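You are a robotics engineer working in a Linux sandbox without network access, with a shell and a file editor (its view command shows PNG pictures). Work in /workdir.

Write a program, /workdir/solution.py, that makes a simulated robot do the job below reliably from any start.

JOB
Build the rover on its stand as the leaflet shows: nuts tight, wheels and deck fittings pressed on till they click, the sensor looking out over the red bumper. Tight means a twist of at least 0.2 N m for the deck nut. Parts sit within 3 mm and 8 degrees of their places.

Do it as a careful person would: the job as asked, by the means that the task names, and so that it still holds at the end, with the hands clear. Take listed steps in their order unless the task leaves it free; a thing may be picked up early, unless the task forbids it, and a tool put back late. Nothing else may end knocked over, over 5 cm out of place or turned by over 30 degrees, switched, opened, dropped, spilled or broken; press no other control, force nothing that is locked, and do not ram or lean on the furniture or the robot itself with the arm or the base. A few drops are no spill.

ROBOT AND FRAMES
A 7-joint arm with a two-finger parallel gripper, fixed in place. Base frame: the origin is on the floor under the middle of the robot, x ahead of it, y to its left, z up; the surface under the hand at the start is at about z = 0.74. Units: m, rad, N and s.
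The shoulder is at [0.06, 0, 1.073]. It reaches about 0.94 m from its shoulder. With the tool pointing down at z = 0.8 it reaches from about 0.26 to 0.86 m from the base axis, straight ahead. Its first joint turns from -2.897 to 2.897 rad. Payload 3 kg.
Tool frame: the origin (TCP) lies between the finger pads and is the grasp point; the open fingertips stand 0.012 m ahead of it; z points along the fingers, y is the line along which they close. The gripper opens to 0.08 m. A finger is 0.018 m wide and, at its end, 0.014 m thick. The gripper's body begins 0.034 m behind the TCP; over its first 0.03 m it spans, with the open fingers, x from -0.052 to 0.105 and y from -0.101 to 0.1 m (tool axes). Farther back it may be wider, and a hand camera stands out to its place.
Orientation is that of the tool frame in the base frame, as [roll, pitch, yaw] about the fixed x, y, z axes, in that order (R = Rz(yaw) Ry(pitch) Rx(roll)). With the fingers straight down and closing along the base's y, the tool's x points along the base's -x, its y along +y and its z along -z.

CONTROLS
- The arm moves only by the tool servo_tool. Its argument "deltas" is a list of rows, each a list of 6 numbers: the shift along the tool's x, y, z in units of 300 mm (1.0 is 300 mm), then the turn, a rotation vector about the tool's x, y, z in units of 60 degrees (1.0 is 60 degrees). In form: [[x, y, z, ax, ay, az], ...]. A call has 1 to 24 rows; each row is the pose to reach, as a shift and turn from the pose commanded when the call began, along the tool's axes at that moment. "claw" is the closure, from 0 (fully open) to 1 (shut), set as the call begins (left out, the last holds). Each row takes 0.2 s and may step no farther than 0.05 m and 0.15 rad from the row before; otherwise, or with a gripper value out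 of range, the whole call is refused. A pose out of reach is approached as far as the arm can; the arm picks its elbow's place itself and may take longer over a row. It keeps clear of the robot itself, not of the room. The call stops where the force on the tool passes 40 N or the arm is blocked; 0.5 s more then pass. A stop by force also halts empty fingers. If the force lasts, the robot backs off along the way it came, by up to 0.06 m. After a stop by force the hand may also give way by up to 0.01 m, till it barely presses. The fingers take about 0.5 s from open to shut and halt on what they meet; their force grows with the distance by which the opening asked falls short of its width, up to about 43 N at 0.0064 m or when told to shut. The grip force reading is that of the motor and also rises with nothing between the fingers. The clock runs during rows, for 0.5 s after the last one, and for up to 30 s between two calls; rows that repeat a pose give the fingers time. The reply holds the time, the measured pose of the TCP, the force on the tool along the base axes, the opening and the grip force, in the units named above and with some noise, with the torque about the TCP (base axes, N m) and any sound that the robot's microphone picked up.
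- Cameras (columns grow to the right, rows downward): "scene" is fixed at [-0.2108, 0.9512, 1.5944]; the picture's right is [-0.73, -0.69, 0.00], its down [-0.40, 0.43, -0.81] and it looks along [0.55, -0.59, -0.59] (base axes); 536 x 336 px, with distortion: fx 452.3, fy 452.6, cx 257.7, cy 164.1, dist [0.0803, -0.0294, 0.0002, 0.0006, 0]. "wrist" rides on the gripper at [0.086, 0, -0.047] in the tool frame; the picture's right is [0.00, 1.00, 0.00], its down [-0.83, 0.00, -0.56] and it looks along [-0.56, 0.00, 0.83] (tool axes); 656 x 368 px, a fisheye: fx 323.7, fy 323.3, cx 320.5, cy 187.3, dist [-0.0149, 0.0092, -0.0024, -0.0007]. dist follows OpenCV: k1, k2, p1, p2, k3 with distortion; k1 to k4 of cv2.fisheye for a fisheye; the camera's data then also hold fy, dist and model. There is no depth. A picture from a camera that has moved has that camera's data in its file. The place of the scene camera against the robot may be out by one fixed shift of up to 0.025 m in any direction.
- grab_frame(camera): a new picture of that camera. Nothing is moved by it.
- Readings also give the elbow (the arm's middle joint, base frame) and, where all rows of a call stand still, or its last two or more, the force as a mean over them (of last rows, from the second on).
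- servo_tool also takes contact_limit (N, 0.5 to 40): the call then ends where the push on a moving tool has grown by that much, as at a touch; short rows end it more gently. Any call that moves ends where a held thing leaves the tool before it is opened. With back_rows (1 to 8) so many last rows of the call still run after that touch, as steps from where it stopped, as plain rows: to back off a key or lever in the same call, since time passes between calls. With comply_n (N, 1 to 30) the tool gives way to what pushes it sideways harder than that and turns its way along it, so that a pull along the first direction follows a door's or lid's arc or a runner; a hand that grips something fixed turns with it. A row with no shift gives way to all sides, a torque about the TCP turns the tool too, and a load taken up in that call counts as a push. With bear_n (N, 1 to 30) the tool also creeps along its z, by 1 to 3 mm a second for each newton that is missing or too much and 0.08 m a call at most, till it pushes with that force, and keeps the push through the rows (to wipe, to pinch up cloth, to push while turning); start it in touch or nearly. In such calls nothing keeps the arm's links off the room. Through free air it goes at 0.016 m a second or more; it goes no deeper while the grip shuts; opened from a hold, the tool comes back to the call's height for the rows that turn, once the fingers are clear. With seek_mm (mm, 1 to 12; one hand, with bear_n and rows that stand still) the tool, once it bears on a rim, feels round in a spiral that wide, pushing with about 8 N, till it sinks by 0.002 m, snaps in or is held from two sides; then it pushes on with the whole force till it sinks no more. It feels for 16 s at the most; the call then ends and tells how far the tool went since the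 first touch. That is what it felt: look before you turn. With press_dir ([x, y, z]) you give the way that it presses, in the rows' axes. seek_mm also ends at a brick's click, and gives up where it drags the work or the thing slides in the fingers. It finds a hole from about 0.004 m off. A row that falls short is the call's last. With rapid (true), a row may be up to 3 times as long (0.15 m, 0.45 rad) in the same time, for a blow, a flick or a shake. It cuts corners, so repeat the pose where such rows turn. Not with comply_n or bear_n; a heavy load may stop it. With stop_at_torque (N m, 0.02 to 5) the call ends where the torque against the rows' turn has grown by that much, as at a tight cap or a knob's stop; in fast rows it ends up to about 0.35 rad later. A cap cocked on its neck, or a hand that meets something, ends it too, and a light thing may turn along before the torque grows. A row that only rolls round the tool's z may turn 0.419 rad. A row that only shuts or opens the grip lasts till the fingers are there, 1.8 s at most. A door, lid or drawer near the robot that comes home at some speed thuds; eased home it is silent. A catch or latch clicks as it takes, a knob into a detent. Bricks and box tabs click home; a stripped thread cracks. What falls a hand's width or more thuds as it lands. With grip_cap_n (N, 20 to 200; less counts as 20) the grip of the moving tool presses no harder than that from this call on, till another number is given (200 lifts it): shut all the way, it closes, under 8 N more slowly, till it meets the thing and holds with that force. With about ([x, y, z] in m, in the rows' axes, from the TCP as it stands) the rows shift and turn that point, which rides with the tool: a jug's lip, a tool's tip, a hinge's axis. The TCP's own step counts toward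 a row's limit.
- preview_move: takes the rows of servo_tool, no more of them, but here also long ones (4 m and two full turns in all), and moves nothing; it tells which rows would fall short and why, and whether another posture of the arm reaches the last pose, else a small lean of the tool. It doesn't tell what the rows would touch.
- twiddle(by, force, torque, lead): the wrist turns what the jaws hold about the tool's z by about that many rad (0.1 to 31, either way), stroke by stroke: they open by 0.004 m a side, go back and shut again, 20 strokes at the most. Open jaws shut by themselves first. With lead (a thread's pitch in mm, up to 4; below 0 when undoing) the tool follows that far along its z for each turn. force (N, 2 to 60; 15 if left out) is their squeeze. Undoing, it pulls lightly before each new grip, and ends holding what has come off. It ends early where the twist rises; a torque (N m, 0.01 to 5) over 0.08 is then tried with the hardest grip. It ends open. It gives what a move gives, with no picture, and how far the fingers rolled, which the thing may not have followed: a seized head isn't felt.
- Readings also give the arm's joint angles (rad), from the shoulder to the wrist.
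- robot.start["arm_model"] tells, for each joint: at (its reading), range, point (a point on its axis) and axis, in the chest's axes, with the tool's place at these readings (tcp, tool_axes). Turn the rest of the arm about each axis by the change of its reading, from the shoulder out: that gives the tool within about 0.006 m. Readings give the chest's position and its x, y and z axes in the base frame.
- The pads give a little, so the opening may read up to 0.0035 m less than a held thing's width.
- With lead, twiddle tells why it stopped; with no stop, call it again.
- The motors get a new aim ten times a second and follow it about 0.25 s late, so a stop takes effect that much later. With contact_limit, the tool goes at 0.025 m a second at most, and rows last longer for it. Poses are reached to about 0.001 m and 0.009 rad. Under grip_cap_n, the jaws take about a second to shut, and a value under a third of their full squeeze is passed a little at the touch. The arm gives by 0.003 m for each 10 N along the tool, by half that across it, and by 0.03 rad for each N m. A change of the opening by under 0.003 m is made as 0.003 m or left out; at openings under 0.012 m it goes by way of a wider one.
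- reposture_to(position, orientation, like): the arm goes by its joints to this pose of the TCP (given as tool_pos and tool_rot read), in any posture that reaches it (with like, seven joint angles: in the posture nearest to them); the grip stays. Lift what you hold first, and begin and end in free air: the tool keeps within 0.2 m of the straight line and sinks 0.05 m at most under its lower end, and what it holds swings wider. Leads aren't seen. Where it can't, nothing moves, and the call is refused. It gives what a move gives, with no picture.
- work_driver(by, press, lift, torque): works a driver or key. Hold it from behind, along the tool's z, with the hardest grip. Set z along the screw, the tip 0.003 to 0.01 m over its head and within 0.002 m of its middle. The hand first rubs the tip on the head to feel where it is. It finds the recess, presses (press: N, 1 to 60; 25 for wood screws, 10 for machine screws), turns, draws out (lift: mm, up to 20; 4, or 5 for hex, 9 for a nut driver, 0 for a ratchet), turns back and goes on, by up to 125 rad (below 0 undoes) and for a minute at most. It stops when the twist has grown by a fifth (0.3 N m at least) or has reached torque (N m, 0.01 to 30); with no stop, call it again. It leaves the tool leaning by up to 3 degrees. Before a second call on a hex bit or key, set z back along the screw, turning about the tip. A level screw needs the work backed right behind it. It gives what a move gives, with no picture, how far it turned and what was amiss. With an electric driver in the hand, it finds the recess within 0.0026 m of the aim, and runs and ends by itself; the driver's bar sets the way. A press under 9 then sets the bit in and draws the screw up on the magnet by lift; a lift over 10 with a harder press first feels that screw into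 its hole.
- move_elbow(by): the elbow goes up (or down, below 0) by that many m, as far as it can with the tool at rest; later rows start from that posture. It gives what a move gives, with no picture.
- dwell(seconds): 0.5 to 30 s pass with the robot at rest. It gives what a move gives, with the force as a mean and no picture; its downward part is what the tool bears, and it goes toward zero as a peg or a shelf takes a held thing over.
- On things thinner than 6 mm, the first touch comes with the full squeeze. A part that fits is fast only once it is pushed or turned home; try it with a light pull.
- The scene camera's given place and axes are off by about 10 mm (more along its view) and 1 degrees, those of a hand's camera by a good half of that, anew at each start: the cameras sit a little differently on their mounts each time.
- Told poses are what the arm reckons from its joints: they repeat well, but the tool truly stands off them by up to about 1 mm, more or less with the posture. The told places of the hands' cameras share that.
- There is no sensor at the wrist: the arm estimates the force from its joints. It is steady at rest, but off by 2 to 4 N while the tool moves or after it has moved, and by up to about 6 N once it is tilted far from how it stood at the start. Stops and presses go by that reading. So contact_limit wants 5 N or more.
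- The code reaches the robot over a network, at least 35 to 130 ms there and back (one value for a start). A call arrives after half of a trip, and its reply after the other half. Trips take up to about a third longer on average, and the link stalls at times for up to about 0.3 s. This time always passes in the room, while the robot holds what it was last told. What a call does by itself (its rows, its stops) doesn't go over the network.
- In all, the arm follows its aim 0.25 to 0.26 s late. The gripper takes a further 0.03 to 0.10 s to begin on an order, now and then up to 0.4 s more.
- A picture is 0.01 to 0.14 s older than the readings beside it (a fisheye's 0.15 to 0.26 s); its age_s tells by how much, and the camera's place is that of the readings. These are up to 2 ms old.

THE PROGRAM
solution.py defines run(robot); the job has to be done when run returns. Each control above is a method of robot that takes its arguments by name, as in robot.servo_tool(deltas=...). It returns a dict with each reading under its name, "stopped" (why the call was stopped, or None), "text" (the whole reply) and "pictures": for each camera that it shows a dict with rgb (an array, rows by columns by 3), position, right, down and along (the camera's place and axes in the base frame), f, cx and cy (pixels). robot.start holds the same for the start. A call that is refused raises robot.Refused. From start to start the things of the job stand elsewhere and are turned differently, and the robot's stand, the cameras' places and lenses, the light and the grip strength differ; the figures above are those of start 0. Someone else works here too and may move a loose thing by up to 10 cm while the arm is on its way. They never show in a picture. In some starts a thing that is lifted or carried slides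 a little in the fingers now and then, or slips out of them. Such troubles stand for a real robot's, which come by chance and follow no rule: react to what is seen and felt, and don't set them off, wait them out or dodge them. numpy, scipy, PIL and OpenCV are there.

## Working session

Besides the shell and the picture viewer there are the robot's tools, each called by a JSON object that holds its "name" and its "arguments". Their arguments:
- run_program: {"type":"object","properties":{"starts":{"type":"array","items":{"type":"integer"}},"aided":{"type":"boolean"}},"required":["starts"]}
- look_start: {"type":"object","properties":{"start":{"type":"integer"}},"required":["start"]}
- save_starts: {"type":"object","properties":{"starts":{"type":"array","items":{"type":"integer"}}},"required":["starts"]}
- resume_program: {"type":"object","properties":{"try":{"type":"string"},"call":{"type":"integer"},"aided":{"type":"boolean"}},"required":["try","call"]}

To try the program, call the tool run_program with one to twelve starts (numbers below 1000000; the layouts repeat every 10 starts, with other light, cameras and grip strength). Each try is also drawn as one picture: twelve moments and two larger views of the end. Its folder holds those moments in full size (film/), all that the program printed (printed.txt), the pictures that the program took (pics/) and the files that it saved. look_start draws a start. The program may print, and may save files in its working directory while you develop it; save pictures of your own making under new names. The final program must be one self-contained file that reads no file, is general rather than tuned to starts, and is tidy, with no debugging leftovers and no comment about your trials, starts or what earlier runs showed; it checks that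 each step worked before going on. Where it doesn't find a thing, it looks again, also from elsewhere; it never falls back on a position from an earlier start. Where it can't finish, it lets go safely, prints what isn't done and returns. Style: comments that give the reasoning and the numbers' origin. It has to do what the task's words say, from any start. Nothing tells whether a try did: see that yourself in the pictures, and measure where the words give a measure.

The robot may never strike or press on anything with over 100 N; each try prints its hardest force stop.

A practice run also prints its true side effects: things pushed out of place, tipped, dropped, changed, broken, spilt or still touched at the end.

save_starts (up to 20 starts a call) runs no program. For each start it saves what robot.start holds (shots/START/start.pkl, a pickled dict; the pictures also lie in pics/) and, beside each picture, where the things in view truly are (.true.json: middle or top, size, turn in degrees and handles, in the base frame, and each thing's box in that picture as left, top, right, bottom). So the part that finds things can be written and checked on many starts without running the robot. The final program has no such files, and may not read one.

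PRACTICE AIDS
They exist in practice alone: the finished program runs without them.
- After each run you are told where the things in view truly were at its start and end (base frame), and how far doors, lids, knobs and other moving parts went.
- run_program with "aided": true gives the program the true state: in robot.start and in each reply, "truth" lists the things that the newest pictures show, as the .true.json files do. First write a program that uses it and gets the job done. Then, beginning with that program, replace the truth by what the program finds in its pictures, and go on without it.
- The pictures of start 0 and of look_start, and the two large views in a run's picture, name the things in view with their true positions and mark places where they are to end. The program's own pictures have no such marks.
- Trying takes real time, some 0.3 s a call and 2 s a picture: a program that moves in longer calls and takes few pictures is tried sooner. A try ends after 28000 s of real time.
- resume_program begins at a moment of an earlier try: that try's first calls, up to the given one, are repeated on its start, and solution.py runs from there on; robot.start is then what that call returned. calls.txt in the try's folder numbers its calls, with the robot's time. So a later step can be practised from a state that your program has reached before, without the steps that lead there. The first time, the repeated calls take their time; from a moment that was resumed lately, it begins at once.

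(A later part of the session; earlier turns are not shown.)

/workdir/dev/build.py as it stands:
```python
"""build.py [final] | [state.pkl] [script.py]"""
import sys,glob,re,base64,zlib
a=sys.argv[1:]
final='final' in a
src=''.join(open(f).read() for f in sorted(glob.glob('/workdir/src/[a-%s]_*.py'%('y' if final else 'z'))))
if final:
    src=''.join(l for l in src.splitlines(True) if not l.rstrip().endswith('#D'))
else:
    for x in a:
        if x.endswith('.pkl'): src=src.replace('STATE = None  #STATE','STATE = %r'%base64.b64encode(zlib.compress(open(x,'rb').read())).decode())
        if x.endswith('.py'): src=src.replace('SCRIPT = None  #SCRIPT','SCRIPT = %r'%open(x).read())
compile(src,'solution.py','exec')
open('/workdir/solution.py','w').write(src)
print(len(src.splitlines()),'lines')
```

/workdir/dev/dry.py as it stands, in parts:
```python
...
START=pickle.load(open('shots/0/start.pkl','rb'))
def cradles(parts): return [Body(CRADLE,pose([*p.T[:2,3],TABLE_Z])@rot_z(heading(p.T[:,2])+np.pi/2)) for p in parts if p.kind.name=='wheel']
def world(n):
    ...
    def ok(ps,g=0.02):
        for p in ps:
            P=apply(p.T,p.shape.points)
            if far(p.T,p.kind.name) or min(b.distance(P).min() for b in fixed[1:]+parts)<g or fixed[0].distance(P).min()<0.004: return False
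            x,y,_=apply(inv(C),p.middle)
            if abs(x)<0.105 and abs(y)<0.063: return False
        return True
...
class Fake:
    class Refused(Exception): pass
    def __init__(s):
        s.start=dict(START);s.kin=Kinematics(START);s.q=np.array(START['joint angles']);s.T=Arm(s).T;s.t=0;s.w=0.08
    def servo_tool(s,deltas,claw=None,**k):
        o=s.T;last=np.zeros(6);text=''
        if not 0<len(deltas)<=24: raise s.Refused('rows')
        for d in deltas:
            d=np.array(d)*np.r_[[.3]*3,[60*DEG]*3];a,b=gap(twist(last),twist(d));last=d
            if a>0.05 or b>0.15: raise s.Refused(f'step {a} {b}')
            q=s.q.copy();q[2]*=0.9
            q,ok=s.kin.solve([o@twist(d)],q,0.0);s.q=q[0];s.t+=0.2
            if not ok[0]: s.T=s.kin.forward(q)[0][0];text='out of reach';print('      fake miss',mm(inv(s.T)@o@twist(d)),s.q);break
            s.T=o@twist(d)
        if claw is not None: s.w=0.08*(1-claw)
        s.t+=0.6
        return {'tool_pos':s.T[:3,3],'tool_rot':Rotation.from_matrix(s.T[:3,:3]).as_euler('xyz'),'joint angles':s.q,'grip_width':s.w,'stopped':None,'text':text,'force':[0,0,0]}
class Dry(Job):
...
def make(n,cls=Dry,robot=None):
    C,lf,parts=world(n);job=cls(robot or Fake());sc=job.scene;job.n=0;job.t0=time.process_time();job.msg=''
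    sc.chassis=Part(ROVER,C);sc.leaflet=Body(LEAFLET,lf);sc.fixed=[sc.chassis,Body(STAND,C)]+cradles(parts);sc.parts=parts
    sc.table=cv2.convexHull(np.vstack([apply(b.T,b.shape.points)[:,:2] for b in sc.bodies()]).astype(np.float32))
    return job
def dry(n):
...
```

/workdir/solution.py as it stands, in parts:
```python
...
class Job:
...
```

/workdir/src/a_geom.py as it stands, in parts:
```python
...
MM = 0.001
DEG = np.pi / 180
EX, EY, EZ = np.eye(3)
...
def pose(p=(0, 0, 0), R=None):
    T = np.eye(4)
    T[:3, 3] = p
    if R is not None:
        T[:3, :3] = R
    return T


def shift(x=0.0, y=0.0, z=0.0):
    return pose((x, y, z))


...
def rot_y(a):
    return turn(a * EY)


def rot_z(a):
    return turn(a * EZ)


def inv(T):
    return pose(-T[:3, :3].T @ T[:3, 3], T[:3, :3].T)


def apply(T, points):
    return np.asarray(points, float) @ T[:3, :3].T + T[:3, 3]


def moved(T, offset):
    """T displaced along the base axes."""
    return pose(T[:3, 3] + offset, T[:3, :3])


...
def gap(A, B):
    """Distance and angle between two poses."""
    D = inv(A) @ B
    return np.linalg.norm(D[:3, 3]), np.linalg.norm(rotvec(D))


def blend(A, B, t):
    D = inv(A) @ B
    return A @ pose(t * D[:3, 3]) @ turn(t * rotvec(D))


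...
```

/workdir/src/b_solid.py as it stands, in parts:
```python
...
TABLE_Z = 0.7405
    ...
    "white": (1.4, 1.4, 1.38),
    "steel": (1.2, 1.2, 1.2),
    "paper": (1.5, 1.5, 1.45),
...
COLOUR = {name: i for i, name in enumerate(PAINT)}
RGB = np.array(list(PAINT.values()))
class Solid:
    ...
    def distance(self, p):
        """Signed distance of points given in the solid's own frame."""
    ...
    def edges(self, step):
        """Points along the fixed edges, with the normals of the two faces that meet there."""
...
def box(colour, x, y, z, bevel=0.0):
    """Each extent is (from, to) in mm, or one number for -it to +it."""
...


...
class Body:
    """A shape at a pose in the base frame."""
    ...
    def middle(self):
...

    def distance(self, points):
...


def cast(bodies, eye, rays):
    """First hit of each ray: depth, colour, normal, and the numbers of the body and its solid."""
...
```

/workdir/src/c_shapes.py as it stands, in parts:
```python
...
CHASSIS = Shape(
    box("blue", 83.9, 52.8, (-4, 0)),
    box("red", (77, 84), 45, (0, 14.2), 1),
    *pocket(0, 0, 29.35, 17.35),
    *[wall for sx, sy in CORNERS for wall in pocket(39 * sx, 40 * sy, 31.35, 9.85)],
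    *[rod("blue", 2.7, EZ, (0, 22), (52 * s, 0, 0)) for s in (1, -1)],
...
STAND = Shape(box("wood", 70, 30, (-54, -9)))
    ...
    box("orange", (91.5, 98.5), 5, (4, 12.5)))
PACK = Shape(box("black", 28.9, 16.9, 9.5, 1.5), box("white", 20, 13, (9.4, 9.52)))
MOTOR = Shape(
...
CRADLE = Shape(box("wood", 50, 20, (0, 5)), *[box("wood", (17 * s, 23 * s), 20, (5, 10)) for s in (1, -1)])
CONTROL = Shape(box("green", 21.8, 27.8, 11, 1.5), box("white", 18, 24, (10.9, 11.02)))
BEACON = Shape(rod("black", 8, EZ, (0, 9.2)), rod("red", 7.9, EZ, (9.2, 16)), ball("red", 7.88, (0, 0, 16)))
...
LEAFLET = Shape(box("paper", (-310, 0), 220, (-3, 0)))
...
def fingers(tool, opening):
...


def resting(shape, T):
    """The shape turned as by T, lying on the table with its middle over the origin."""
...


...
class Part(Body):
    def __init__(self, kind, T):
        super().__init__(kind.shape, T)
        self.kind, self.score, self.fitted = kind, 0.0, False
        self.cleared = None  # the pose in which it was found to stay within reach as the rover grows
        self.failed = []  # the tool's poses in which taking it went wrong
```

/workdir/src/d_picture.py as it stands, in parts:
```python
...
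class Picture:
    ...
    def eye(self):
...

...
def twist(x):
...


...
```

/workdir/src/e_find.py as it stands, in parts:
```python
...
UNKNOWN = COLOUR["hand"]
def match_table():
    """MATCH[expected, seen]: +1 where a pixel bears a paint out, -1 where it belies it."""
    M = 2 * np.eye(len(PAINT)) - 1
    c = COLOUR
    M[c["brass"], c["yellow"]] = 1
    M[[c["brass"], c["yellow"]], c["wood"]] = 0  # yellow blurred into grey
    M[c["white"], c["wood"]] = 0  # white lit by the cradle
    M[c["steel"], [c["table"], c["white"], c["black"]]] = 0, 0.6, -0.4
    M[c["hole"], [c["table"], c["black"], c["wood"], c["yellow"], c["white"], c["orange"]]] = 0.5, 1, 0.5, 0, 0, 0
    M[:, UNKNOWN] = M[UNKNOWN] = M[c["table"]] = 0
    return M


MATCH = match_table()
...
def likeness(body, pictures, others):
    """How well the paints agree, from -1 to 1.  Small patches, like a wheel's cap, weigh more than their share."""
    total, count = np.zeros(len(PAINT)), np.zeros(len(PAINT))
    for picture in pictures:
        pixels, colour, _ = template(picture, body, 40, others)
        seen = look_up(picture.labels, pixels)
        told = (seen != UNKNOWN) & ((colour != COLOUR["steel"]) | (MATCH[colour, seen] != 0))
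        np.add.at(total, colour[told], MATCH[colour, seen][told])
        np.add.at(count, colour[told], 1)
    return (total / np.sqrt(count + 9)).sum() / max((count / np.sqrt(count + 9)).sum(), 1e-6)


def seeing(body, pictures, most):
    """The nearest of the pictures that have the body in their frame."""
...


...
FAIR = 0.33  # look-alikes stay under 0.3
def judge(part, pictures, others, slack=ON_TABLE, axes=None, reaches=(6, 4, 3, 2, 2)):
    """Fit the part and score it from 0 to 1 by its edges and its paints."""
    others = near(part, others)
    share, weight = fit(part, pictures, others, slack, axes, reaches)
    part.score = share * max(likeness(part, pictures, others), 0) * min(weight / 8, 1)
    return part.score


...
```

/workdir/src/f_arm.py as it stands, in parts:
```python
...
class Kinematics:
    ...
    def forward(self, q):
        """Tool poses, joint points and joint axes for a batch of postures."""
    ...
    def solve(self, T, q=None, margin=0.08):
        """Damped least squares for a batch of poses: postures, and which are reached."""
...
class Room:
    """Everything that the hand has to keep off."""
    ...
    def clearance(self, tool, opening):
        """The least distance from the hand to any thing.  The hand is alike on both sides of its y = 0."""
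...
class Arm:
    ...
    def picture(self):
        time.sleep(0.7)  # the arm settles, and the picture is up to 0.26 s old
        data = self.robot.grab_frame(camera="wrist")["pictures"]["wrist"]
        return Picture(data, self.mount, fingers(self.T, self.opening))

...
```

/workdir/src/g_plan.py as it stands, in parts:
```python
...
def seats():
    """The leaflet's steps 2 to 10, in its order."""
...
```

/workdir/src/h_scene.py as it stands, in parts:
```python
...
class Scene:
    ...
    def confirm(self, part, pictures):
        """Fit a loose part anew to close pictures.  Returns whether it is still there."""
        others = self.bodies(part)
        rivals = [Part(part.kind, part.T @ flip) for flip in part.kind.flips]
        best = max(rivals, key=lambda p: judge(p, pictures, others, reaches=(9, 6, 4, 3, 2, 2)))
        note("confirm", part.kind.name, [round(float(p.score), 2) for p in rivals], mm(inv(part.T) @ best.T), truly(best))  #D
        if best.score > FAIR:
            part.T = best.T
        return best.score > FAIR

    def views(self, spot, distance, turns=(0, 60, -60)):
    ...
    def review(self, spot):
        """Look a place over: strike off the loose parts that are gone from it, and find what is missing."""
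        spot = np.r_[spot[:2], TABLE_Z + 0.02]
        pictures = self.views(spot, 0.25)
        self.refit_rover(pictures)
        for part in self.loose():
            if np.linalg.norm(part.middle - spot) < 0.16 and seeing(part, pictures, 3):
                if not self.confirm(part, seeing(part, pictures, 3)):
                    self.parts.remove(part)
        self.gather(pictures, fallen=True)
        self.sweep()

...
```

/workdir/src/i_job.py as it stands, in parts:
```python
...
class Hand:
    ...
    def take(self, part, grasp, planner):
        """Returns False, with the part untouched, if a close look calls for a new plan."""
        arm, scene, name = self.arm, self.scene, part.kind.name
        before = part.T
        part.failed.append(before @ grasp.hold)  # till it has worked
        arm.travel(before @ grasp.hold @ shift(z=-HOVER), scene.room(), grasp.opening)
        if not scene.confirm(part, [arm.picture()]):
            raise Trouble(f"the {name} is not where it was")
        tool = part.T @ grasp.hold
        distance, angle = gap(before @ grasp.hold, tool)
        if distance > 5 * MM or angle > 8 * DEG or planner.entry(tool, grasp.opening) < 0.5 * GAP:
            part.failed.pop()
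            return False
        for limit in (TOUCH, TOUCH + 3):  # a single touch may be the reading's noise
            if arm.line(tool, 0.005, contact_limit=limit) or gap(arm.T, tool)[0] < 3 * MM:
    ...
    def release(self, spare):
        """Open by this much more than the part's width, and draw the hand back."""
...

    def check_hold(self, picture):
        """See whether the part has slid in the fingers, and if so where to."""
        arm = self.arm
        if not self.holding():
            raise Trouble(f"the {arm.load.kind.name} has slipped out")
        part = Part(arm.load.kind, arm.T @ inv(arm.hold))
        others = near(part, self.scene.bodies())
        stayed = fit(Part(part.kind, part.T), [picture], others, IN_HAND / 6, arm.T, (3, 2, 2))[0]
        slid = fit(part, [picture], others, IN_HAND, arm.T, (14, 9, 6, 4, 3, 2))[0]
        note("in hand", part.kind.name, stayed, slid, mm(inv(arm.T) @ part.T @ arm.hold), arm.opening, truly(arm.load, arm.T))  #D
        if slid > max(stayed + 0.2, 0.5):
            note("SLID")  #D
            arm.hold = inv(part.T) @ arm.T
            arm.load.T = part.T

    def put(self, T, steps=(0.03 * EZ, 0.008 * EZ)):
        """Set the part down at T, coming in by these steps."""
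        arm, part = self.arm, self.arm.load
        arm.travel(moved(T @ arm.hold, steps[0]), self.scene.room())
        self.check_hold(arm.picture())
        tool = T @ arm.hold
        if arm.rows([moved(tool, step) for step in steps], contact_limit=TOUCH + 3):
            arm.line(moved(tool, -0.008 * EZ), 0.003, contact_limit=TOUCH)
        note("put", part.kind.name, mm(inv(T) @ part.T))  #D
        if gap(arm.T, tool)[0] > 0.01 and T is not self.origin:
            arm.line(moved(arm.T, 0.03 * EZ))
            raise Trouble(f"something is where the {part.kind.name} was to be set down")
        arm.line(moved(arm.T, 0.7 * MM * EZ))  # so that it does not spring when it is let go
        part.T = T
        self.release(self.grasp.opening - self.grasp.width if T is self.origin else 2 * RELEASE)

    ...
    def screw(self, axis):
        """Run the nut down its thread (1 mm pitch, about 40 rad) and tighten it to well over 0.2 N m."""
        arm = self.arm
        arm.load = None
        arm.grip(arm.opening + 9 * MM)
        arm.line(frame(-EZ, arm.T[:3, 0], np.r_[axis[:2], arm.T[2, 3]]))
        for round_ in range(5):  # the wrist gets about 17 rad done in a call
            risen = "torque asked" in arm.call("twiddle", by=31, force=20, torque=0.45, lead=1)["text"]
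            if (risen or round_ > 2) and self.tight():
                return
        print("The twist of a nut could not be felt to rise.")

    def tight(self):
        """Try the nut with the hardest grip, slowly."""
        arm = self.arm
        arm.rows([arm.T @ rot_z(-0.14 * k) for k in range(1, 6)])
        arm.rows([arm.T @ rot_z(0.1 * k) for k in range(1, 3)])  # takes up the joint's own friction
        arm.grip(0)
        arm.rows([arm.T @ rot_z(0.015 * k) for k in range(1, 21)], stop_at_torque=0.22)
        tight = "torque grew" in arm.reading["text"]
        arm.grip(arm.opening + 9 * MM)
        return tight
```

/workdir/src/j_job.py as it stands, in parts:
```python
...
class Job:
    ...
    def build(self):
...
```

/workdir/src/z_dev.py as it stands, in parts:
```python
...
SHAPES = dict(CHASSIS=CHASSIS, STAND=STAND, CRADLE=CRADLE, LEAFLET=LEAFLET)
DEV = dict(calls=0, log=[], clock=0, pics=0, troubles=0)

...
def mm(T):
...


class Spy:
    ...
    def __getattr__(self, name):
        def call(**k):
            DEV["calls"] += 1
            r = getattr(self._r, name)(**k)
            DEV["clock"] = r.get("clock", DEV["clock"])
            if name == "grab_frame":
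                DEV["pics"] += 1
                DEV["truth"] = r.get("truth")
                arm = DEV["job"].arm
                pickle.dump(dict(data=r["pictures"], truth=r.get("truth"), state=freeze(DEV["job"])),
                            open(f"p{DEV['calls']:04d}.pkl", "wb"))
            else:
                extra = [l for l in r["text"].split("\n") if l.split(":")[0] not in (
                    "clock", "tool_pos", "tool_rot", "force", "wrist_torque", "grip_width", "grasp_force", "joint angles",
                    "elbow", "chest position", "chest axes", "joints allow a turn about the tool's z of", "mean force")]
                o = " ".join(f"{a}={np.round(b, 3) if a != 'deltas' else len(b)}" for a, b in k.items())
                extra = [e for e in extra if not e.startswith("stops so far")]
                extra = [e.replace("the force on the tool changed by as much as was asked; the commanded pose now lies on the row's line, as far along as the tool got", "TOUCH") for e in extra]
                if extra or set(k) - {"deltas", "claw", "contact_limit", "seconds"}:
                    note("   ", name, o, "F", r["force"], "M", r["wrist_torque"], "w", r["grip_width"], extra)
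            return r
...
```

```bash
cd /workdir; cat > dev/sim.py <<'E'
"""logic test on a crude fake world with rendering. args: layout [p_move p_slide p_slip] ; env S=1 runs the survey"""
exec(open('dev/dry.py').read())
class Sim(Fake):
    def __init__(s,n,ps=(0,0,0)):
        Fake.__init__(s);s.C,lf,s.parts=world(n);s.fixed=[Body(CHASSIS,s.C),Body(STAND,s.C),Body(LEAFLET,lf)]+cradles(s.parts)
        s.rng=np.random.default_rng(n+int(os.environ.get('SEED',0)));s.held=None;s.ps=ps;s.seats=[z for st in seats() for z in st];s.turned=0
        s.cam=dict(START['pictures']['wrist']);P=Picture(s.cam);P.T=np.eye(4)
        u,v=np.meshgrid(np.arange(656),np.arange(368));s.rays=P.rays(np.dstack([u,v]).reshape(-1,2))
        s.mount=inv(s.T)@P.told
        s.start['pictures']=dict(scene=s.render(START['pictures']['scene']),wrist=s.grab_frame()['pictures']['wrist'])
    def render(s,cam,rays=None):
        P=Picture(cam);h,w=cam['rgb'].shape[:2]
        rays=P.rays(np.dstack(np.meshgrid(np.arange(w),np.arange(h))).reshape(-1,2)) if rays is None else rays@P.T[:3,:3].T
        d,c,nm,o=cast(s.fixed+s.parts+fingers(s.T,s.w),P.eye,rays)
        im=(RGB[c]*(0.72+0.28*nm[:,2:])*135).reshape(h,w,3).astype(np.float32)
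        return {**cam,'rgb':np.clip(cv2.GaussianBlur(im,(5,5),0.8)+s.rng.normal(0,2,im.shape),0,255).astype(np.uint8)}
    def grab_frame(s,camera=None):
        T=s.T@s.mount;s.cam.update(position=T[:3,3],right=T[:3,0],down=T[:3,1],along=T[:3,2])
        return {'pictures':{'wrist':s.render(s.cam,s.rays)},'truth':[dict(name=p.kind.name,centre=p.middle) for p in s.parts]}
    def reply(s,text='',stopped=None):
        return {'clock':s.t,'tool_pos':s.T[:3,3],'tool_rot':Rotation.from_matrix(s.T[:3,:3]).as_euler('xyz'),'joint angles':s.q,'grip_width':s.w,'stopped':stopped,'text':text,'force':[0,0,0],'wrist_torque':0}
    def dwell(s,seconds): return s.reply()
    def twiddle(s,**k): s.turned+=1;s.w=0.039;return s.reply('torque asked' if s.turned%3==0 else '')
    def seat(s,p):
        for z in s.seats:
            if z.kind is p.kind and not z.part:
                way=s.C[:3,:3]@z.way;d=(s.C@z.T)[:3,3]-p.T[:3,3];sh=d@way;lat=d-sh*way
                if np.linalg.norm(lat)<0.012 and -0.01<sh<z.entry+0.004: return z,way,sh,lat
    def drop(s,p):
        r=s.seat(p)
        if r and r[2]<r[0].entry-0.002 and np.linalg.norm(r[3])<0.003:
            p.T=min((s.C@r[0].T@S for S in p.kind.alike),key=lambda T:gap(T,p.T)[1]);r[0].part=p;p.fitted=True;return
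        R=max((R@S for R in p.kind.rests for S in p.kind.alike),key=lambda R:R[2,:3]@p.T[2,:3])
        M=(p.T[:3,:3]@R[:3,:3].T);p.T=pose([*p.middle[:2],0])@rot_z(np.arctan2(M[1,0]-M[0,1],M[0,0]+M[1,1]))@R
        if p.kind.name=='wheel' and any(np.linalg.norm(c.middle[:2]-p.middle[:2])<0.008 for c in s.fixed[3:]): p.T=moved(p.T,0.005*EZ)
    def scatter(s,p,rests,reach):
        for _ in range(500):
            T=pose([*(p.middle[:2]+s.rng.uniform(-reach,reach,2)),0])@rot_z(s.rng.uniform(0,7))@rests[s.rng.integers(len(rests))];reach*=1.01
            P=apply(T,p.shape.points)
            if min(b.distance(P).min() for b in s.fixed+s.parts if b is not p)>0.012 and 0.36<np.hypot(*T[:2,3])<0.85: p.T=T;return
    def servo_tool(s,deltas,claw=None,contact_limit=None,bear_n=None,seek_mm=None,press_dir=None,stop_at_torque=None):
        if stop_at_torque: return s.reply('torque grew','x')
        if claw is not None:
            w=0.08*(1-claw)
            if s.held and w>s.w: s.drop(s.held);s.held=None
            elif not s.held:
                for p in s.parts:
                    P=apply(inv(s.T)@p.T,p.shape.points);P=P[(abs(P[:,0])<0.009)&(P[:,2]<0.012)&(P[:,2]>-0.007)&(abs(P[:,1])<s.w/2+0.001)]
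                    if len(P) and np.ptp(P[:,1])>w:
                        w=np.ptp(P[:,1])
                        if not p.fitted: p.T=moved(p.T,-s.T[:3,1]*(P[:,1].max()+P[:,1].min())/2);s.held=p;s.rel=inv(s.T)@p.T
                        else: assert p.kind.name=='nut'
            else: w=s.w
            s.w=w
        if bear_n and s.held and (r:=s.seat(s.held)):
            z,way,sh,lat=r
            if np.linalg.norm(lat)<(seek_mm or 1)*MM:
                s.T=moved(s.T,lat+way*(sh-z.loose));s.held.T=s.T@s.rel;return s.reply('heard: snap'*z.clicks,'sank')
            return s.reply()
        o=s.T;last=np.zeros(6)
        if not 0<len(deltas)<=24: raise s.Refused('rows')
        for d in deltas:
            d=np.array(d)*np.r_[[.3]*3,[60*DEG]*3];a,b=gap(twist(last),twist(d));last=d
            if a>0.05 or b>0.15: raise s.Refused(f'step {a} {b}')
        far=np.linalg.norm(np.array(deltas[-1][:3]))*0.3>0.1
        if far and not s.held and s.rng.random()<s.ps[0]:
            end=(o@twist(d))[:3,3];c=[p for p in s.parts if not p.fitted and p.kind.name!='wheel' and np.linalg.norm(p.middle-end)<0.08]
            if c: print('  ## moved',c[0].kind.name);s.scatter(c[0],[resting(c[0].shape,c[0].T)],0.07)
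        for i,d in enumerate(deltas):
            goal=o@twist(np.array(d)*np.r_[[.3]*3,[60*DEG]*3]);T0=s.T;s.t+=0.2
            q=s.q.copy();q[2]*=0.9;q,ok=s.kin.solve([goal],q,0.0);s.q=q[0]
            if not ok[0]: s.T=s.kin.forward(q)[0][0];return s.reply('out of reach')
            for t in np.linspace(0,1,8 if contact_limit else 2)[1:]:
                s.T=blend(T0,goal,t)
                if s.held:
                    p=s.held;p.T=s.T@s.rel
                    if contact_limit and (r:=s.seat(p)):
                        z,way,sh,lat=r;inn=np.linalg.norm(lat)<0.0008
                        if sh<(z.loose if inn else z.entry-0.0005): return s.reply('heard: snap'*int(z.clicks and inn),'touch')
                    elif contact_limit and goal[2,3]<T0[2,3] and apply(p.T,p.shape.points)[:,2].min()<TABLE_Z-0.0005: return s.reply('','touch')
            if s.held and far and i==len(deltas)//2:
                if s.rng.random()<s.ps[1]: s.rel=shift(s.rng.normal(0,.003),0,s.rng.uniform(0,.003))@rot_y(s.rng.normal(0,.07))@s.rel;print('  ## slid')
                elif s.rng.random()<s.ps[2]:
                    p=s.held;s.held=None;s.w=0;print('  ## slipped',p.kind.name);s.scatter(p,p.kind.rests,0.05);return s.reply('heard: thud','left the tool')
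            c=Room([b for b in s.fixed+s.parts if b is not s.held],None).clearance(s.T,s.w+0.002)
            if c==0 and not s.turned%3: print('  ## HAND COLLIDES',s.T[:3,3])
        s.t+=0.6
        return s.reply()
time.sleep=lambda t:None
def checkpoint(*a):pass
n=int(sys.argv[1]);sim=Sim(n,[float(a) for a in sys.argv[2:]] or (0,0,0))
class Spy2:
    def __getattr__(s,k):
        f=getattr(sim,k)
        if k!='grab_frame': return f
        def g(**a): r=f();DEV['truth']=r['truth'];DEV['clock']=sim.t;return r
        return g
job=Job(Spy2()) if os.environ.get('S') else make(n,Job,Spy2())
DEV['troubles']=-100
job.build()
print('RESULT',n,sum(bool(z.part) for z in sim.seats),'of 18')
E
export OMP_NUM_THREADS=1; (timeout 570 python3 dev/sim.py 0  > /tmp/o1 2>&1 &) ; timeout 570 python3 dev/sim.py 4 0.15 0.15 0.15 > /tmp/o2 2>&1; cut -c1-170 /tmp/o1 | tail -50; grep -E "##|TROUB|RESULT|Error|SLID|File" /tmp/o2 | cut -c1-200
```

```text
[0 t528 c105] rover 0.9347 277.2357 [ 0.01 -0.01  0.  ] [ 0.   -0.    0.01] truth deck off [-0. -0.  0.] yaw None tilt None
[0 t528 c105] confirm control unit [0.53] [-0.03 -0.05 -0.07] [-0.03  0.07 -0.01] truth control unit off [0.1 0.1 0.1] yaw None tilt None
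[0 t528 c105] confirm beacon [0.8] [ 0.11 -0.   -0.01] [ 0.   -0.02 -0.  ] truth beacon off [-0.1  0.2  0.1] yaw None tilt None
[0 t528 c107] FIT control unit [0.545 0.001 0.752] cost 23.7591
[0 t531 c107] confirm control unit [0.0] [0.17 0.06 0.26] [ 0.01 -0.02  0.1 ] truth control unit off [-0.   0.   0.4] yaw None tilt None
Trying again, because the control unit is not where it was.
[0 t531 c107] TROUBLE the control unit is not where it was
[0 t539 c109] rover 0.9365 276.5692 [-0.01  0.    0.  ] [ 0.    0.   -0.01] truth deck off [-0. -0.  0.] yaw None tilt None
[0 t539 c109] confirm control unit [0.54] [-0.01  0.05  0.07] [0.02 0.07 0.03] truth control unit off [0.2 0.  0.2] yaw None tilt None
[0 t539 c109] confirm beacon [0.77] [-0.03  0.01  0.  ] [ 0.   -0.32  0.  ] truth beacon off [-0.1  0.3  0.1] yaw None tilt None
[0 t539 c111] FIT control unit [0.545 0.001 0.752] cost 24.1718
[0 t549 c112] confirm control unit [0.0] [-0.62  0.04  0.49] [-0.    0.09  0.09] truth control unit off [0.8 0.  0.7] yaw None tilt None
Trying again, because the control unit is not where it was.
[0 t549 c112] TROUBLE the control unit is not where it was
[0 t561 c113] rover 0.9358 277.235 [-0.   -0.01  0.  ] [0. 0. 0.] truth deck off [-0. -0.  0.] yaw None tilt None
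[0 t561 c113] confirm control unit [0.53] [-0.02 -0.05 -0.06] [-0.04  0.06  0.04] truth control unit off [0.2 0.1 0.1] yaw None tilt None
[0 t561 c113] confirm beacon [0.79] [-0.06  0.   -0.  ] [ 0.    0.45 -0.  ] truth beacon off [-0.1  0.3  0.1] yaw None tilt None
[0 t561 c115] FIT control unit [0.545 0.001 0.752] cost 27.7635
[0 t564 c115] confirm control unit [0.0] [0.1  0.07 0.27] [0.01 0.03 0.1 ] truth control unit off [0.1 0.  0.4] yaw None tilt None
Trying again, because the control unit is not where it was.
[0 t564 c115] TROUBLE the control unit is not where it was
[0 t572 c117] rover 0.9347 277.097 [-0.02  0.    0.  ] [ 0.   -0.    0.02] truth deck off [ 0. -0.  0.] yaw None tilt None
[0 t572 c117] confirm control unit [0.54] [-0.01  0.07  0.06] [0.03 0.06 0.03] truth control unit off [0.2 0.  0.2] yaw None tilt None
[0 t572 c117] confirm beacon [0.78] [ 0.1  -0.01  0.03] [-0.    0.11 -0.  ] truth beacon off [-0.1  0.2  0.1] yaw None tilt None
[0 t572 c119] FIT control unit [0.545 0.001 0.752] cost 28.1674
[0 t582 c120] confirm control unit [0.0] [-0.62  0.04  0.46] [-0.01  0.05  0.06] truth control unit off [0.8 0.  0.7] yaw None tilt None
Trying again, because the control unit is not where it was.
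[0 t582 c120] TROUBLE the control unit is not where it was
[0 t594 c121] rover 0.9356 274.2805 [-0.03 -0.02  0.  ] [ 0.   -0.   -0.02] truth deck off [0. 0. 0.] yaw None tilt None
[0 t594 c121] confirm control unit [0.53] [-0.02 -0.06 -0.05] [-0.03  0.05 -0.  ] truth control unit off [0.2 0.1 0.1] yaw None tilt None
[0 t594 c121] confirm beacon [0.78] [ 0.01  0.   -0.03] [ 0.   -0.49  0.  ] truth beacon off [-0.1  0.3  0.1] yaw None tilt None
[0 t594 c123] FIT control unit [0.545 0.001 0.752] cost 31.7898
[0 t597 c123] confirm control unit [0.0] [0.05 0.06 0.27] [0.01 0.03 0.09] truth control unit off [0.2 0.  0.4] yaw None tilt None
Trying again, because the control unit is not where it was.
[0 t597 c123] TROUBLE the control unit is not where it was
[0 t605 c125] rover 0.9314 235.0934 [ 0.21 -0.02 -0.  ] [ 0.   -0.   -0.01] truth deck off [-0.1  0.   0. ] yaw None tilt None
[0 t605 c125] confirm control unit [0.53] [-0.    0.05  0.07] [ 0.02  0.05 -0.03] truth control unit off [0.2 0.  0.2] yaw None tilt None
[0 t605 c125] confirm beacon [0.78] [ 0.   -0.01  0.01] [-0.    0.75 -0.  ] truth beacon off [-0.   0.1  0.1] yaw None tilt None
[0 t605 c127] FIT control unit [0.545 0.001 0.752] cost 32.2712
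[0 t615 c128] confirm control unit [0.0] [-0.64  0.05  0.46] [-0.01  0.03  0.06] truth control unit off [0.8 0.  0.7] yaw None tilt None
Trying again, because the control unit is not where it was.
[0 t615 c128] TROUBLE the control unit is not where it was
[0 t627 c130] rover 0.9124 170.3298 [-0.22  0.15  0.  ] [ 0.   -0.   -0.15] truth deck off [ 0.1 -0.1  0.1] yaw None tilt None
[0 t627 c130] confirm control unit [0.52] [-0.02 -0.05 -0.06] [-0.02  0.05 -0.01] truth control unit off [0.2 0.1 0.1] yaw None tilt None
[0 t627 c130] confirm beacon [0.79] [ 0.02 -0.01 -0.  ] [ 0.   -0.19  0.  ] truth beacon off [-0.   0.1  0.1] yaw None tilt None
[0 t627 c134] MOVE control unit [0.545 0.001 0.752] cost 0.6087 to [ 0.543 -0.002  0.752] [0. 0. 1.]
[0 t633 c135] confirm control unit [0.0] [0.07 0.27 0.35] [ 0.01 -0.03 -0.18] truth control unit off [ 0.1 -0.2  0.5] yaw None tilt None
Trying again, because the control unit is not where it was.
[0 t633 c135] TROUBLE the control unit is not where it was
RESULT 0 14 of 18
  ## slipped power pack
[0 t6 c9] TROUBLE the arm was stopped on its way
  ## slid
[0 t81 c16] SLID
  ## slipped motor
[0 t154 c26] TROUBLE the arm was stopped on its way
  ## moved spacer
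[0 t231 c38] TROUBLE the spacer is not where it was
  ## moved spacer
[0 t263 c46] TROUBLE the spacer is not where it was
  ## slid
[0 t303 c60] SLID
  ## moved deck
[0 t312 c62] TROUBLE the deck is not where it was
  ## slid
[0 t343 c69] SLID
  ## slid
[0 t412 c81] SLID
  ## slipped wheel
[0 t434 c86] TROUBLE the arm was stopped on its way
  ## moved control unit
[0 t510 c170] TROUBLE the control unit is not where it was
[0 t524 c173] TROUBLE the control unit is not where it was
[0 t537 c175] TROUBLE the control unit is not where it was
[0 t552 c177] TROUBLE the control unit is not where it was
[0 t564 c179] TROUBLE the control unit is not where it was
[0 t580 c182] TROUBLE the control unit is not where it was
[0 t592 c184] TROUBLE the control unit is not where it was
[0 t608 c187] TROUBLE the control unit is not where it was
[0 t620 c189] TROUBLE the control unit is not where it was
  ## moved control unit
[0 t636 c192] TROUBLE the control unit is not where it was
[0 t652 c196] TROUBLE the control unit is not where it was
[0 t664 c198] TROUBLE the control unit is not where it was
[0 t680 c200] TROUBLE the control unit is not where it was
[0 t692 c203] TROUBLE the control unit is not where it was
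[0 t707 c205] TROUBLE the control unit is not where it was
[0 t720 c208] TROUBLE the control unit is not where it was
[0 t735 c210] TROUBLE the control unit is not where it was
[0 t748 c213] TROUBLE the control unit is not where it was
RESULT 4 14 of 18
```

```bash
cd /workdir; python3 - <<'E'
p='src/b_solid.py'; s=open(p).read()
s=s.replace('''    "steel":''','''    "label": (1.4, 1.4, 1.38),
    "steel":''')
open(p,'w').write(s)
p='src/c_shapes.py'; s=open(p).read()
s=s.replace('box("white", 20, 13,','box("label", 20, 13,').replace('box("white", 18, 24,','box("label", 18, 24,')
s=s.replace('''        self.kind, self.score, self.fitted = kind, 0.0, False
''','''        self.kind, self.fitted = kind, False
        self.share = self.score = 0.0  # how well its edges were met, and how well it matched in all
        self.vouched = False  # whether it was seen from several sides after a trouble
''')
open(p,'w').write(s)
p='src/e_find.py'; s=open(p).read()
s=s.replace('''    M[c["steel"], [''','''    M[c["label"], [c["white"], c["table"], c["black"], c["wood"]]] = 1, 0, 0, 0  # it has print on it
    M[c["steel"], [''')
s=s.replace('''told = (seen != UNKNOWN) & ((colour != COLOUR["steel"]) | (MATCH[colour, seen] != 0))''','''told = (seen != UNKNOWN) & (~np.isin(colour, (COLOUR["steel"], COLOUR["label"])) | (MATCH[colour, seen] != 0))''')
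s=s.replace('''    part.score = share * max(likeness(part, pictures, others), 0) * min(weight / 8, 1)
''','''    part.share = share * min(weight / 8, 1)
    part.score = part.share * max(likeness(part, pictures, others), 0)
''')
open(p,'w').write(s)
p='src/h_scene.py'; s=open(p).read()
s=s.replace('''[round(float(p.score), 2) for p in rivals], mm(''','''[round(float(p.score), 2) for p in rivals], best.share, mm(''')
s=s.replace('''        if best.score > FAIR:
            part.T = best.T
        return best.score > FAIR
''','''        there = best.score > FAIR or best.share > 0.65  # in the hand's shadow the paints may fail, but not the edges
        if there:
            part.T = best.T
        return there
''')
s=s.replace('''                if not self.confirm(part, seeing(part, pictures, 3)):
''','''                part.vouched = self.confirm(part, seeing(part, pictures, 3))
                if not part.vouched:
''')
open(p,'w').write(s)
p='src/i_job.py'; s=open(p).read()
s=s.replace("if not scene.confirm(part, [arm.picture()]):","if not scene.confirm(part, [arm.picture()]) and not part.vouched:")
s=s.replace('''        part.T = T
        self.release(''','''        part.T, part.vouched = T, False
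        self.release(''')
open(p,'w').write(s)
E
export OMP_NUM_THREADS=1; (S=1 timeout 570 python3 dev/sim.py 0  > /tmp/o1 2>&1 &) ; timeout 570 python3 dev/sim.py 9 0.1 0.1 0.1 > /tmp/o2 2>&1; grep -E "##|TROUB|RESULT|Error|SLID|File|look" /tmp/o1 /tmp/o2 | cut -c1-200
```

```text
/tmp/o1:[0 t43 c33] SLID
/tmp/o1:[0 t494 c98] SLID
/tmp/o1:[0 t509 c99] SLID
/tmp/o1:RESULT 0 18 of 18
/tmp/o2:  ## slipped motor
/tmp/o2:[0 t50 c21] TROUBLE the arm was stopped on its way
/tmp/o2:  ## slid
/tmp/o2:  ## slid
/tmp/o2:[0 t188 c37] SLID
/tmp/o2:  ## moved nut
/tmp/o2:[0 t260 c49] TROUBLE the nut is not where it was
/tmp/o2:  ## slid
/tmp/o2:  ## slid
/tmp/o2:[0 t388 c130] SLID
/tmp/o2:  ## slid
/tmp/o2:  ## slipped beacon
/tmp/o2:[0 t490 c150] TROUBLE the arm was stopped on its way
/tmp/o2:  ## moved sensor
/tmp/o2:  ## HAND COLLIDES [0.339 0.604 0.757]
/tmp/o2:  ## HAND COLLIDES [0.339 0.604 0.757]
/tmp/o2:[0 t607 c180] TROUBLE the sensor is not squarely in the fingers
/tmp/o2:[0 t640 c185] SLID
/tmp/o2:RESULT 9 18 of 18
```

```bash
cd /workdir; grep -B2 -A3 SLID /tmp/o1 | cut -c1-200; grep -B3 -A8 "moved sensor" /tmp/o2 | cut -c1-200; grep "in hand" /tmp/o1 | cut -c1-150
```

```text
[0 t33 c33] gripped sensor 0.022 0.022 [-0.  0.  0.] [ 0. -0.  0.] [0 0 0] lean 15.1055
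[0 t43 c33] in hand sensor 0.6991 0.9651 [ 0.21 -0.    0.36] [-0.   -0.15 -0.  ] 0.022 truth sensor off [ 0.6 -0.  -0.7] yaw None tilt None
[0 t43 c33] SLID
[0 t43 c33] put sensor [ 0.38  0.   -0.03] [ 0. -0. -0.]
[0 t43 c34] MOVE power pack [0.572 0.293 0.75 ] cost 2.2128 to [0.62  0.316 0.75 ] [0. 0. 1.]
[0 t50 c34] confirm power pack [0.73] 0.815 [0.06 0.3  0.31] [0.03 0.   0.13] truth power pack off [-0.1 -0.3  0.1] yaw None tilt None
--
[0 t484 c97] gripped sensor 0.046 0.046 [0. 0. 0.] [-0. -0.  0.] [0 0 0] lean 44.9906
[0 t494 c98] in hand sensor 0.5509 0.9706 [ 0.48 -0.    0.13] [-0.01 -1.43  0.  ] 0.046 truth sensor off [ 0.1  0.  -0. ] yaw None tilt None
[0 t494 c98] SLID
[0 t494 c98] put sensor [ 0.    0.   -0.76] [0. 0. 0.]
[0 t494 c98] FIT sensor [0.38  0.421 0.764] cost 0.6728
[0 t501 c98] confirm sensor [0.55] 0.5863 [-0.18 -0.05  0.06] [0.   0.02 0.15] truth sensor off [0.2 0.  0.1] yaw None tilt None
[0 t501 c98] gripped sensor 0.046 0.046 [0. 0. 0.] [-0. -0.  0.] [0 0 0] lean 0.0233
[0 t509 c99] in hand sensor 0.734 0.9405 [ 1.99 -0.01 -1.28] [-0.05 -1.05  0.03] 0.046 truth sensor off [ 0.2  0.  -0.1] yaw None tilt None
[0 t509 c99] SLID
[0 t509 c99] rover 0.9048 95.2364 [-0.19 -0.03 -0.  ] [0.   0.   0.02] truth deck off [ 0.2  0.  -0.2] yaw None tilt None
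[0 t509 c99]    short 9.8571 [ 0. -0. -0.] [-0. -0.  0.]
[0 t509 c99]    short 9.8571 [ 0. -0. -0.] [-0. -0.  0.]
[0 t599 c178]    short -0.2857 [ 0. -0.  0.] [ 0.  0. -0.]
[0 t603 c178] seated beacon 0.9874 37.6581 [0.07 0.   0.04] [0.05 0.05 0.  ] truth beacon off [-0.1 -0.   0. ] yaw None tilt None
[0 t603 c179] MOVE sensor [0.35  0.597 0.751] cost 2.9126 to [0.287 0.535 0.741] [0. 0. 1.]
  ## moved sensor
[0 t607 c179] confirm sensor [0.0] 0.0 [0. 0. 0.] [0. 0. 0.] truth sensor off [50.7 51.1  0.2] yaw None tilt None
  ## HAND COLLIDES [0.339 0.604 0.757]
[0 t607 c180] gripped sensor 0.0 0.046 [-0.  0. -0.] [-0. -0. -0.] [0 0 0] lean 45.0
  ## HAND COLLIDES [0.339 0.604 0.757]
Trying again, because the sensor is not squarely in the fingers.
[0 t607 c180] TROUBLE the sensor is not squarely in the fingers
[0 t623 c181] rover 0.9424 166.3506 [-0.03 -0.03  0.  ] [0.   0.   0.04] truth deck off [-0.  0.  0.] yaw None tilt None
[0 t623 c182] confirm sensor [0.0] 0.0 [0. 0. 0.] [0. 0. 0.] truth sensor off [50.7 51.1  0.2] yaw None tilt None
[0 t43 c33] in hand sensor 0.6991 0.9651 [ 0.21 -0.    0.36] [-0.   -0.15 -0.  ] 0.022 truth sensor off [ 0.6 -0.  -0.7] yaw None tilt None
[0 t58 c35] in hand power pack 0.9173 0.948 [ 0.43 -0.01  0.32] [-0.01  2.11  0.  ] 0.0578 truth power pack off [ 0.4 -0.  -0. ] yaw None tilt None
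[0 t74 c36] in hand power pack 0.8292 0.8449 [ 0.75 -0.02 -0.23] [-0.05  0.52  0.06] 0.0338 truth power pack off [ 0.6  0.  -0.3] yaw None tilt None
[0 t89 c38] in hand motor 0.5752 0.6816 [ 1.08  0.41 -0.77] [-0.19 -0.04  0.12] 0.0618 truth motor off [ 0.4 -0.2 -0.2] yaw None tilt None
[0 t108 c40] in hand motor 0.8535 0.8885 [ 1.03 -0.02 -0.87] [-0.05 -0.1  -0.01] 0.0188 truth motor off [ 0.4 -0.  -0.1] yaw None tilt None
[0 t126 c42] in hand motor 0.8616 0.8861 [ 0.95 -0.01 -0.78] [-0.01 -0.21 -0.04] 0.0188 truth motor off [ 0.4  0.  -0.1] yaw None tilt None
[0 t140 c44] in hand motor 0.6509 0.8458 [ 2.82  0.03 -1.58] [ 0.1  -0.54  0.  ] 0.0618 truth motor off [ 0.5  0.1 -0.2] yaw None tilt None
[0 t157 c46] in hand motor 0.7165 0.7599 [ 0.74 -0.   -0.06] [ 0.    1.81 -0.  ] 0.0188 truth motor off [ 0.3  0.  -0.1] yaw None tilt None
[0 t173 c48] in hand spacer 0.8411 0.8572 [0.07 0.04 0.09] [ 0.01  0.29 -0.  ] 0.0146 truth spacer off [ 0.2 -0.1  0. ] yaw None tilt None
[0 t190 c52] in hand spacer 0.9047 0.9086 [-0.    0.04  0.05] [0.   0.03 0.  ] 0.0147 truth spacer off [ 0.  -0.1  0.2] yaw None tilt None
[0 t206 c55] in hand spacer 0.9171 0.9344 [-0.14 -0.    0.21] [ 0.    0.13 -0.  ] 0.0147 truth spacer off [ 0.2 -0.   0. ] yaw None tilt None
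[0 t222 c57] in hand deck 0.9041 0.904 [-0.04 -0.01  0.  ] [ 0.01 -0.06 -0.  ] 0.0302 truth deck off [ 0.1 -0.   0.2] yaw None tilt None
[0 t239 c59] in hand nut 0.9844 0.9847 [-0.07 -0.02  0.15] [-0.02  0.06  0.  ] 0.0252 truth nut off [0.1 0.  0.1] yaw None tilt None
[0 t263 c62] in hand nut 0.9858 0.9869 [-0.04 -0.01  0.11] [0.  0.1 0. ] 0.0255 truth nut off [ 0.1 -0.   0.1] yaw None tilt None
[0 t286 c65] in hand wheel 0.6555 0.5716 [0.14 0.02 0.68] [-0.    2.45 -0.03] 0.0558 truth wheel off [ 0.1 -0.   0.1] yaw None tilt None
[0 t303 c68] in hand wheel 0.6677 0.588 [ 0.07 -0.01  0.71] [0.   2.68 0.01] 0.0558 truth wheel off [0.1 0.  0.1] yaw None tilt None
[0 t317 c70] in hand wheel 0.6697 0.5848 [ 0.09 -0.02  0.64] [0.   2.74 0.01] 0.0558 truth wheel off [ 0.  -0.   0.2] yaw None tilt None
[0 t333 c72] in hand wheel 0.6411 0.5891 [0.11 0.01 0.67] [0.   2.62 0.01] 0.0558 truth wheel off [ 0.  -0.   0.1] yaw None tilt None
[0 t349 c74] in hand control unit 0.9043 0.9093 [-0.1  -0.02  0.14] [-0.11  0.35  0.09] 0.0557 truth control unit off [ 0.1 -0.   0.1] yaw None tilt N
[0 t363 c76] in hand control unit 0.9235 0.9251 [0.59 0.   0.71] [-0.08  1.84  0.06] 0.0557 truth control unit off [ 0.4 -0.  -0.3] yaw None tilt None
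[0 t382 c79] in hand beacon 0.9707 0.9719 [ 0.16 -0.02 -0.08] [-0.   -0.05 -0.02] 0.016 truth beacon off [-0.  -0.   0.2] yaw None tilt None
[0 t400 c82] in hand beacon 0.94 0.9459 [-0.09 -0.02  0.03] [ 0.03  1.72 -0.02] 0.016 truth beacon off [ 0.  -0.   0.1] yaw None tilt None
[0 t416 c85] in hand beacon 0.979 0.9806 [ 0.03 -0.03  0.1 ] [-0.01 -0.06  0.  ] 0.0158 truth beacon off [ 0.1 -0.   0. ] yaw None tilt None
[0 t431 c89] in hand beacon 0.9846 0.9861 [-0.61 -0.    0.44] [ 0.   -0.27  0.01] 0.016 truth beacon off [0.2 0.  0.1] yaw None tilt None
[0 t458 c92] in hand beacon 0.9413 0.9467 [-0.26 -0.02  0.29] [ 0.04  0.56 -0.03] 0.016 truth beacon off [ 0.1 -0.   0.1] yaw None tilt None
[0 t477 c95] in hand beacon 0.98 0.9812 [-0.1  -0.02  0.24] [0.   0.01 0.  ] 0.016 truth beacon off [ 0.1  0.  -0. ] yaw None tilt None
[0 t494 c98] in hand sensor 0.5509 0.9706 [ 0.48 -0.    0.13] [-0.01 -1.43  0.  ] 0.046 truth sensor off [ 0.1  0.  -0. ] yaw None tilt None
[0 t509 c99] in hand sensor 0.734 0.9405 [ 1.99 -0.01 -1.28] [-0.05 -1.05  0.03] 0.046 truth sensor off [ 0.2  0.  -0.1] yaw None tilt None
```

```bash
cd /workdir; python3 - <<'E'
p='src/h_scene.py'; s=open(p).read()
s=s.replace('''        there = best.score > FAIR or best.share > 0.65  # in the hand's shadow the paints may fail, but not the edges
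''','''        # In the hand's shadow the paints may fail, but not the edges.
        there = best.score > FAIR or best.share > (0.3 if part.vouched and len(pictures) == 1 else 0.65)
''')
open(p,'w').write(s)
p='src/i_job.py'; s=open(p).read()
s=s.replace(" and not part.vouched:",":")
s=s.replace("if slid > max(stayed + 0.2, 0.5):","if slid > max(stayed + 0.3, 0.5) and stayed < 0.3:")
open(p,'w').write(s)
E
python3 dev/build.py
```

```text
1964 lines
```

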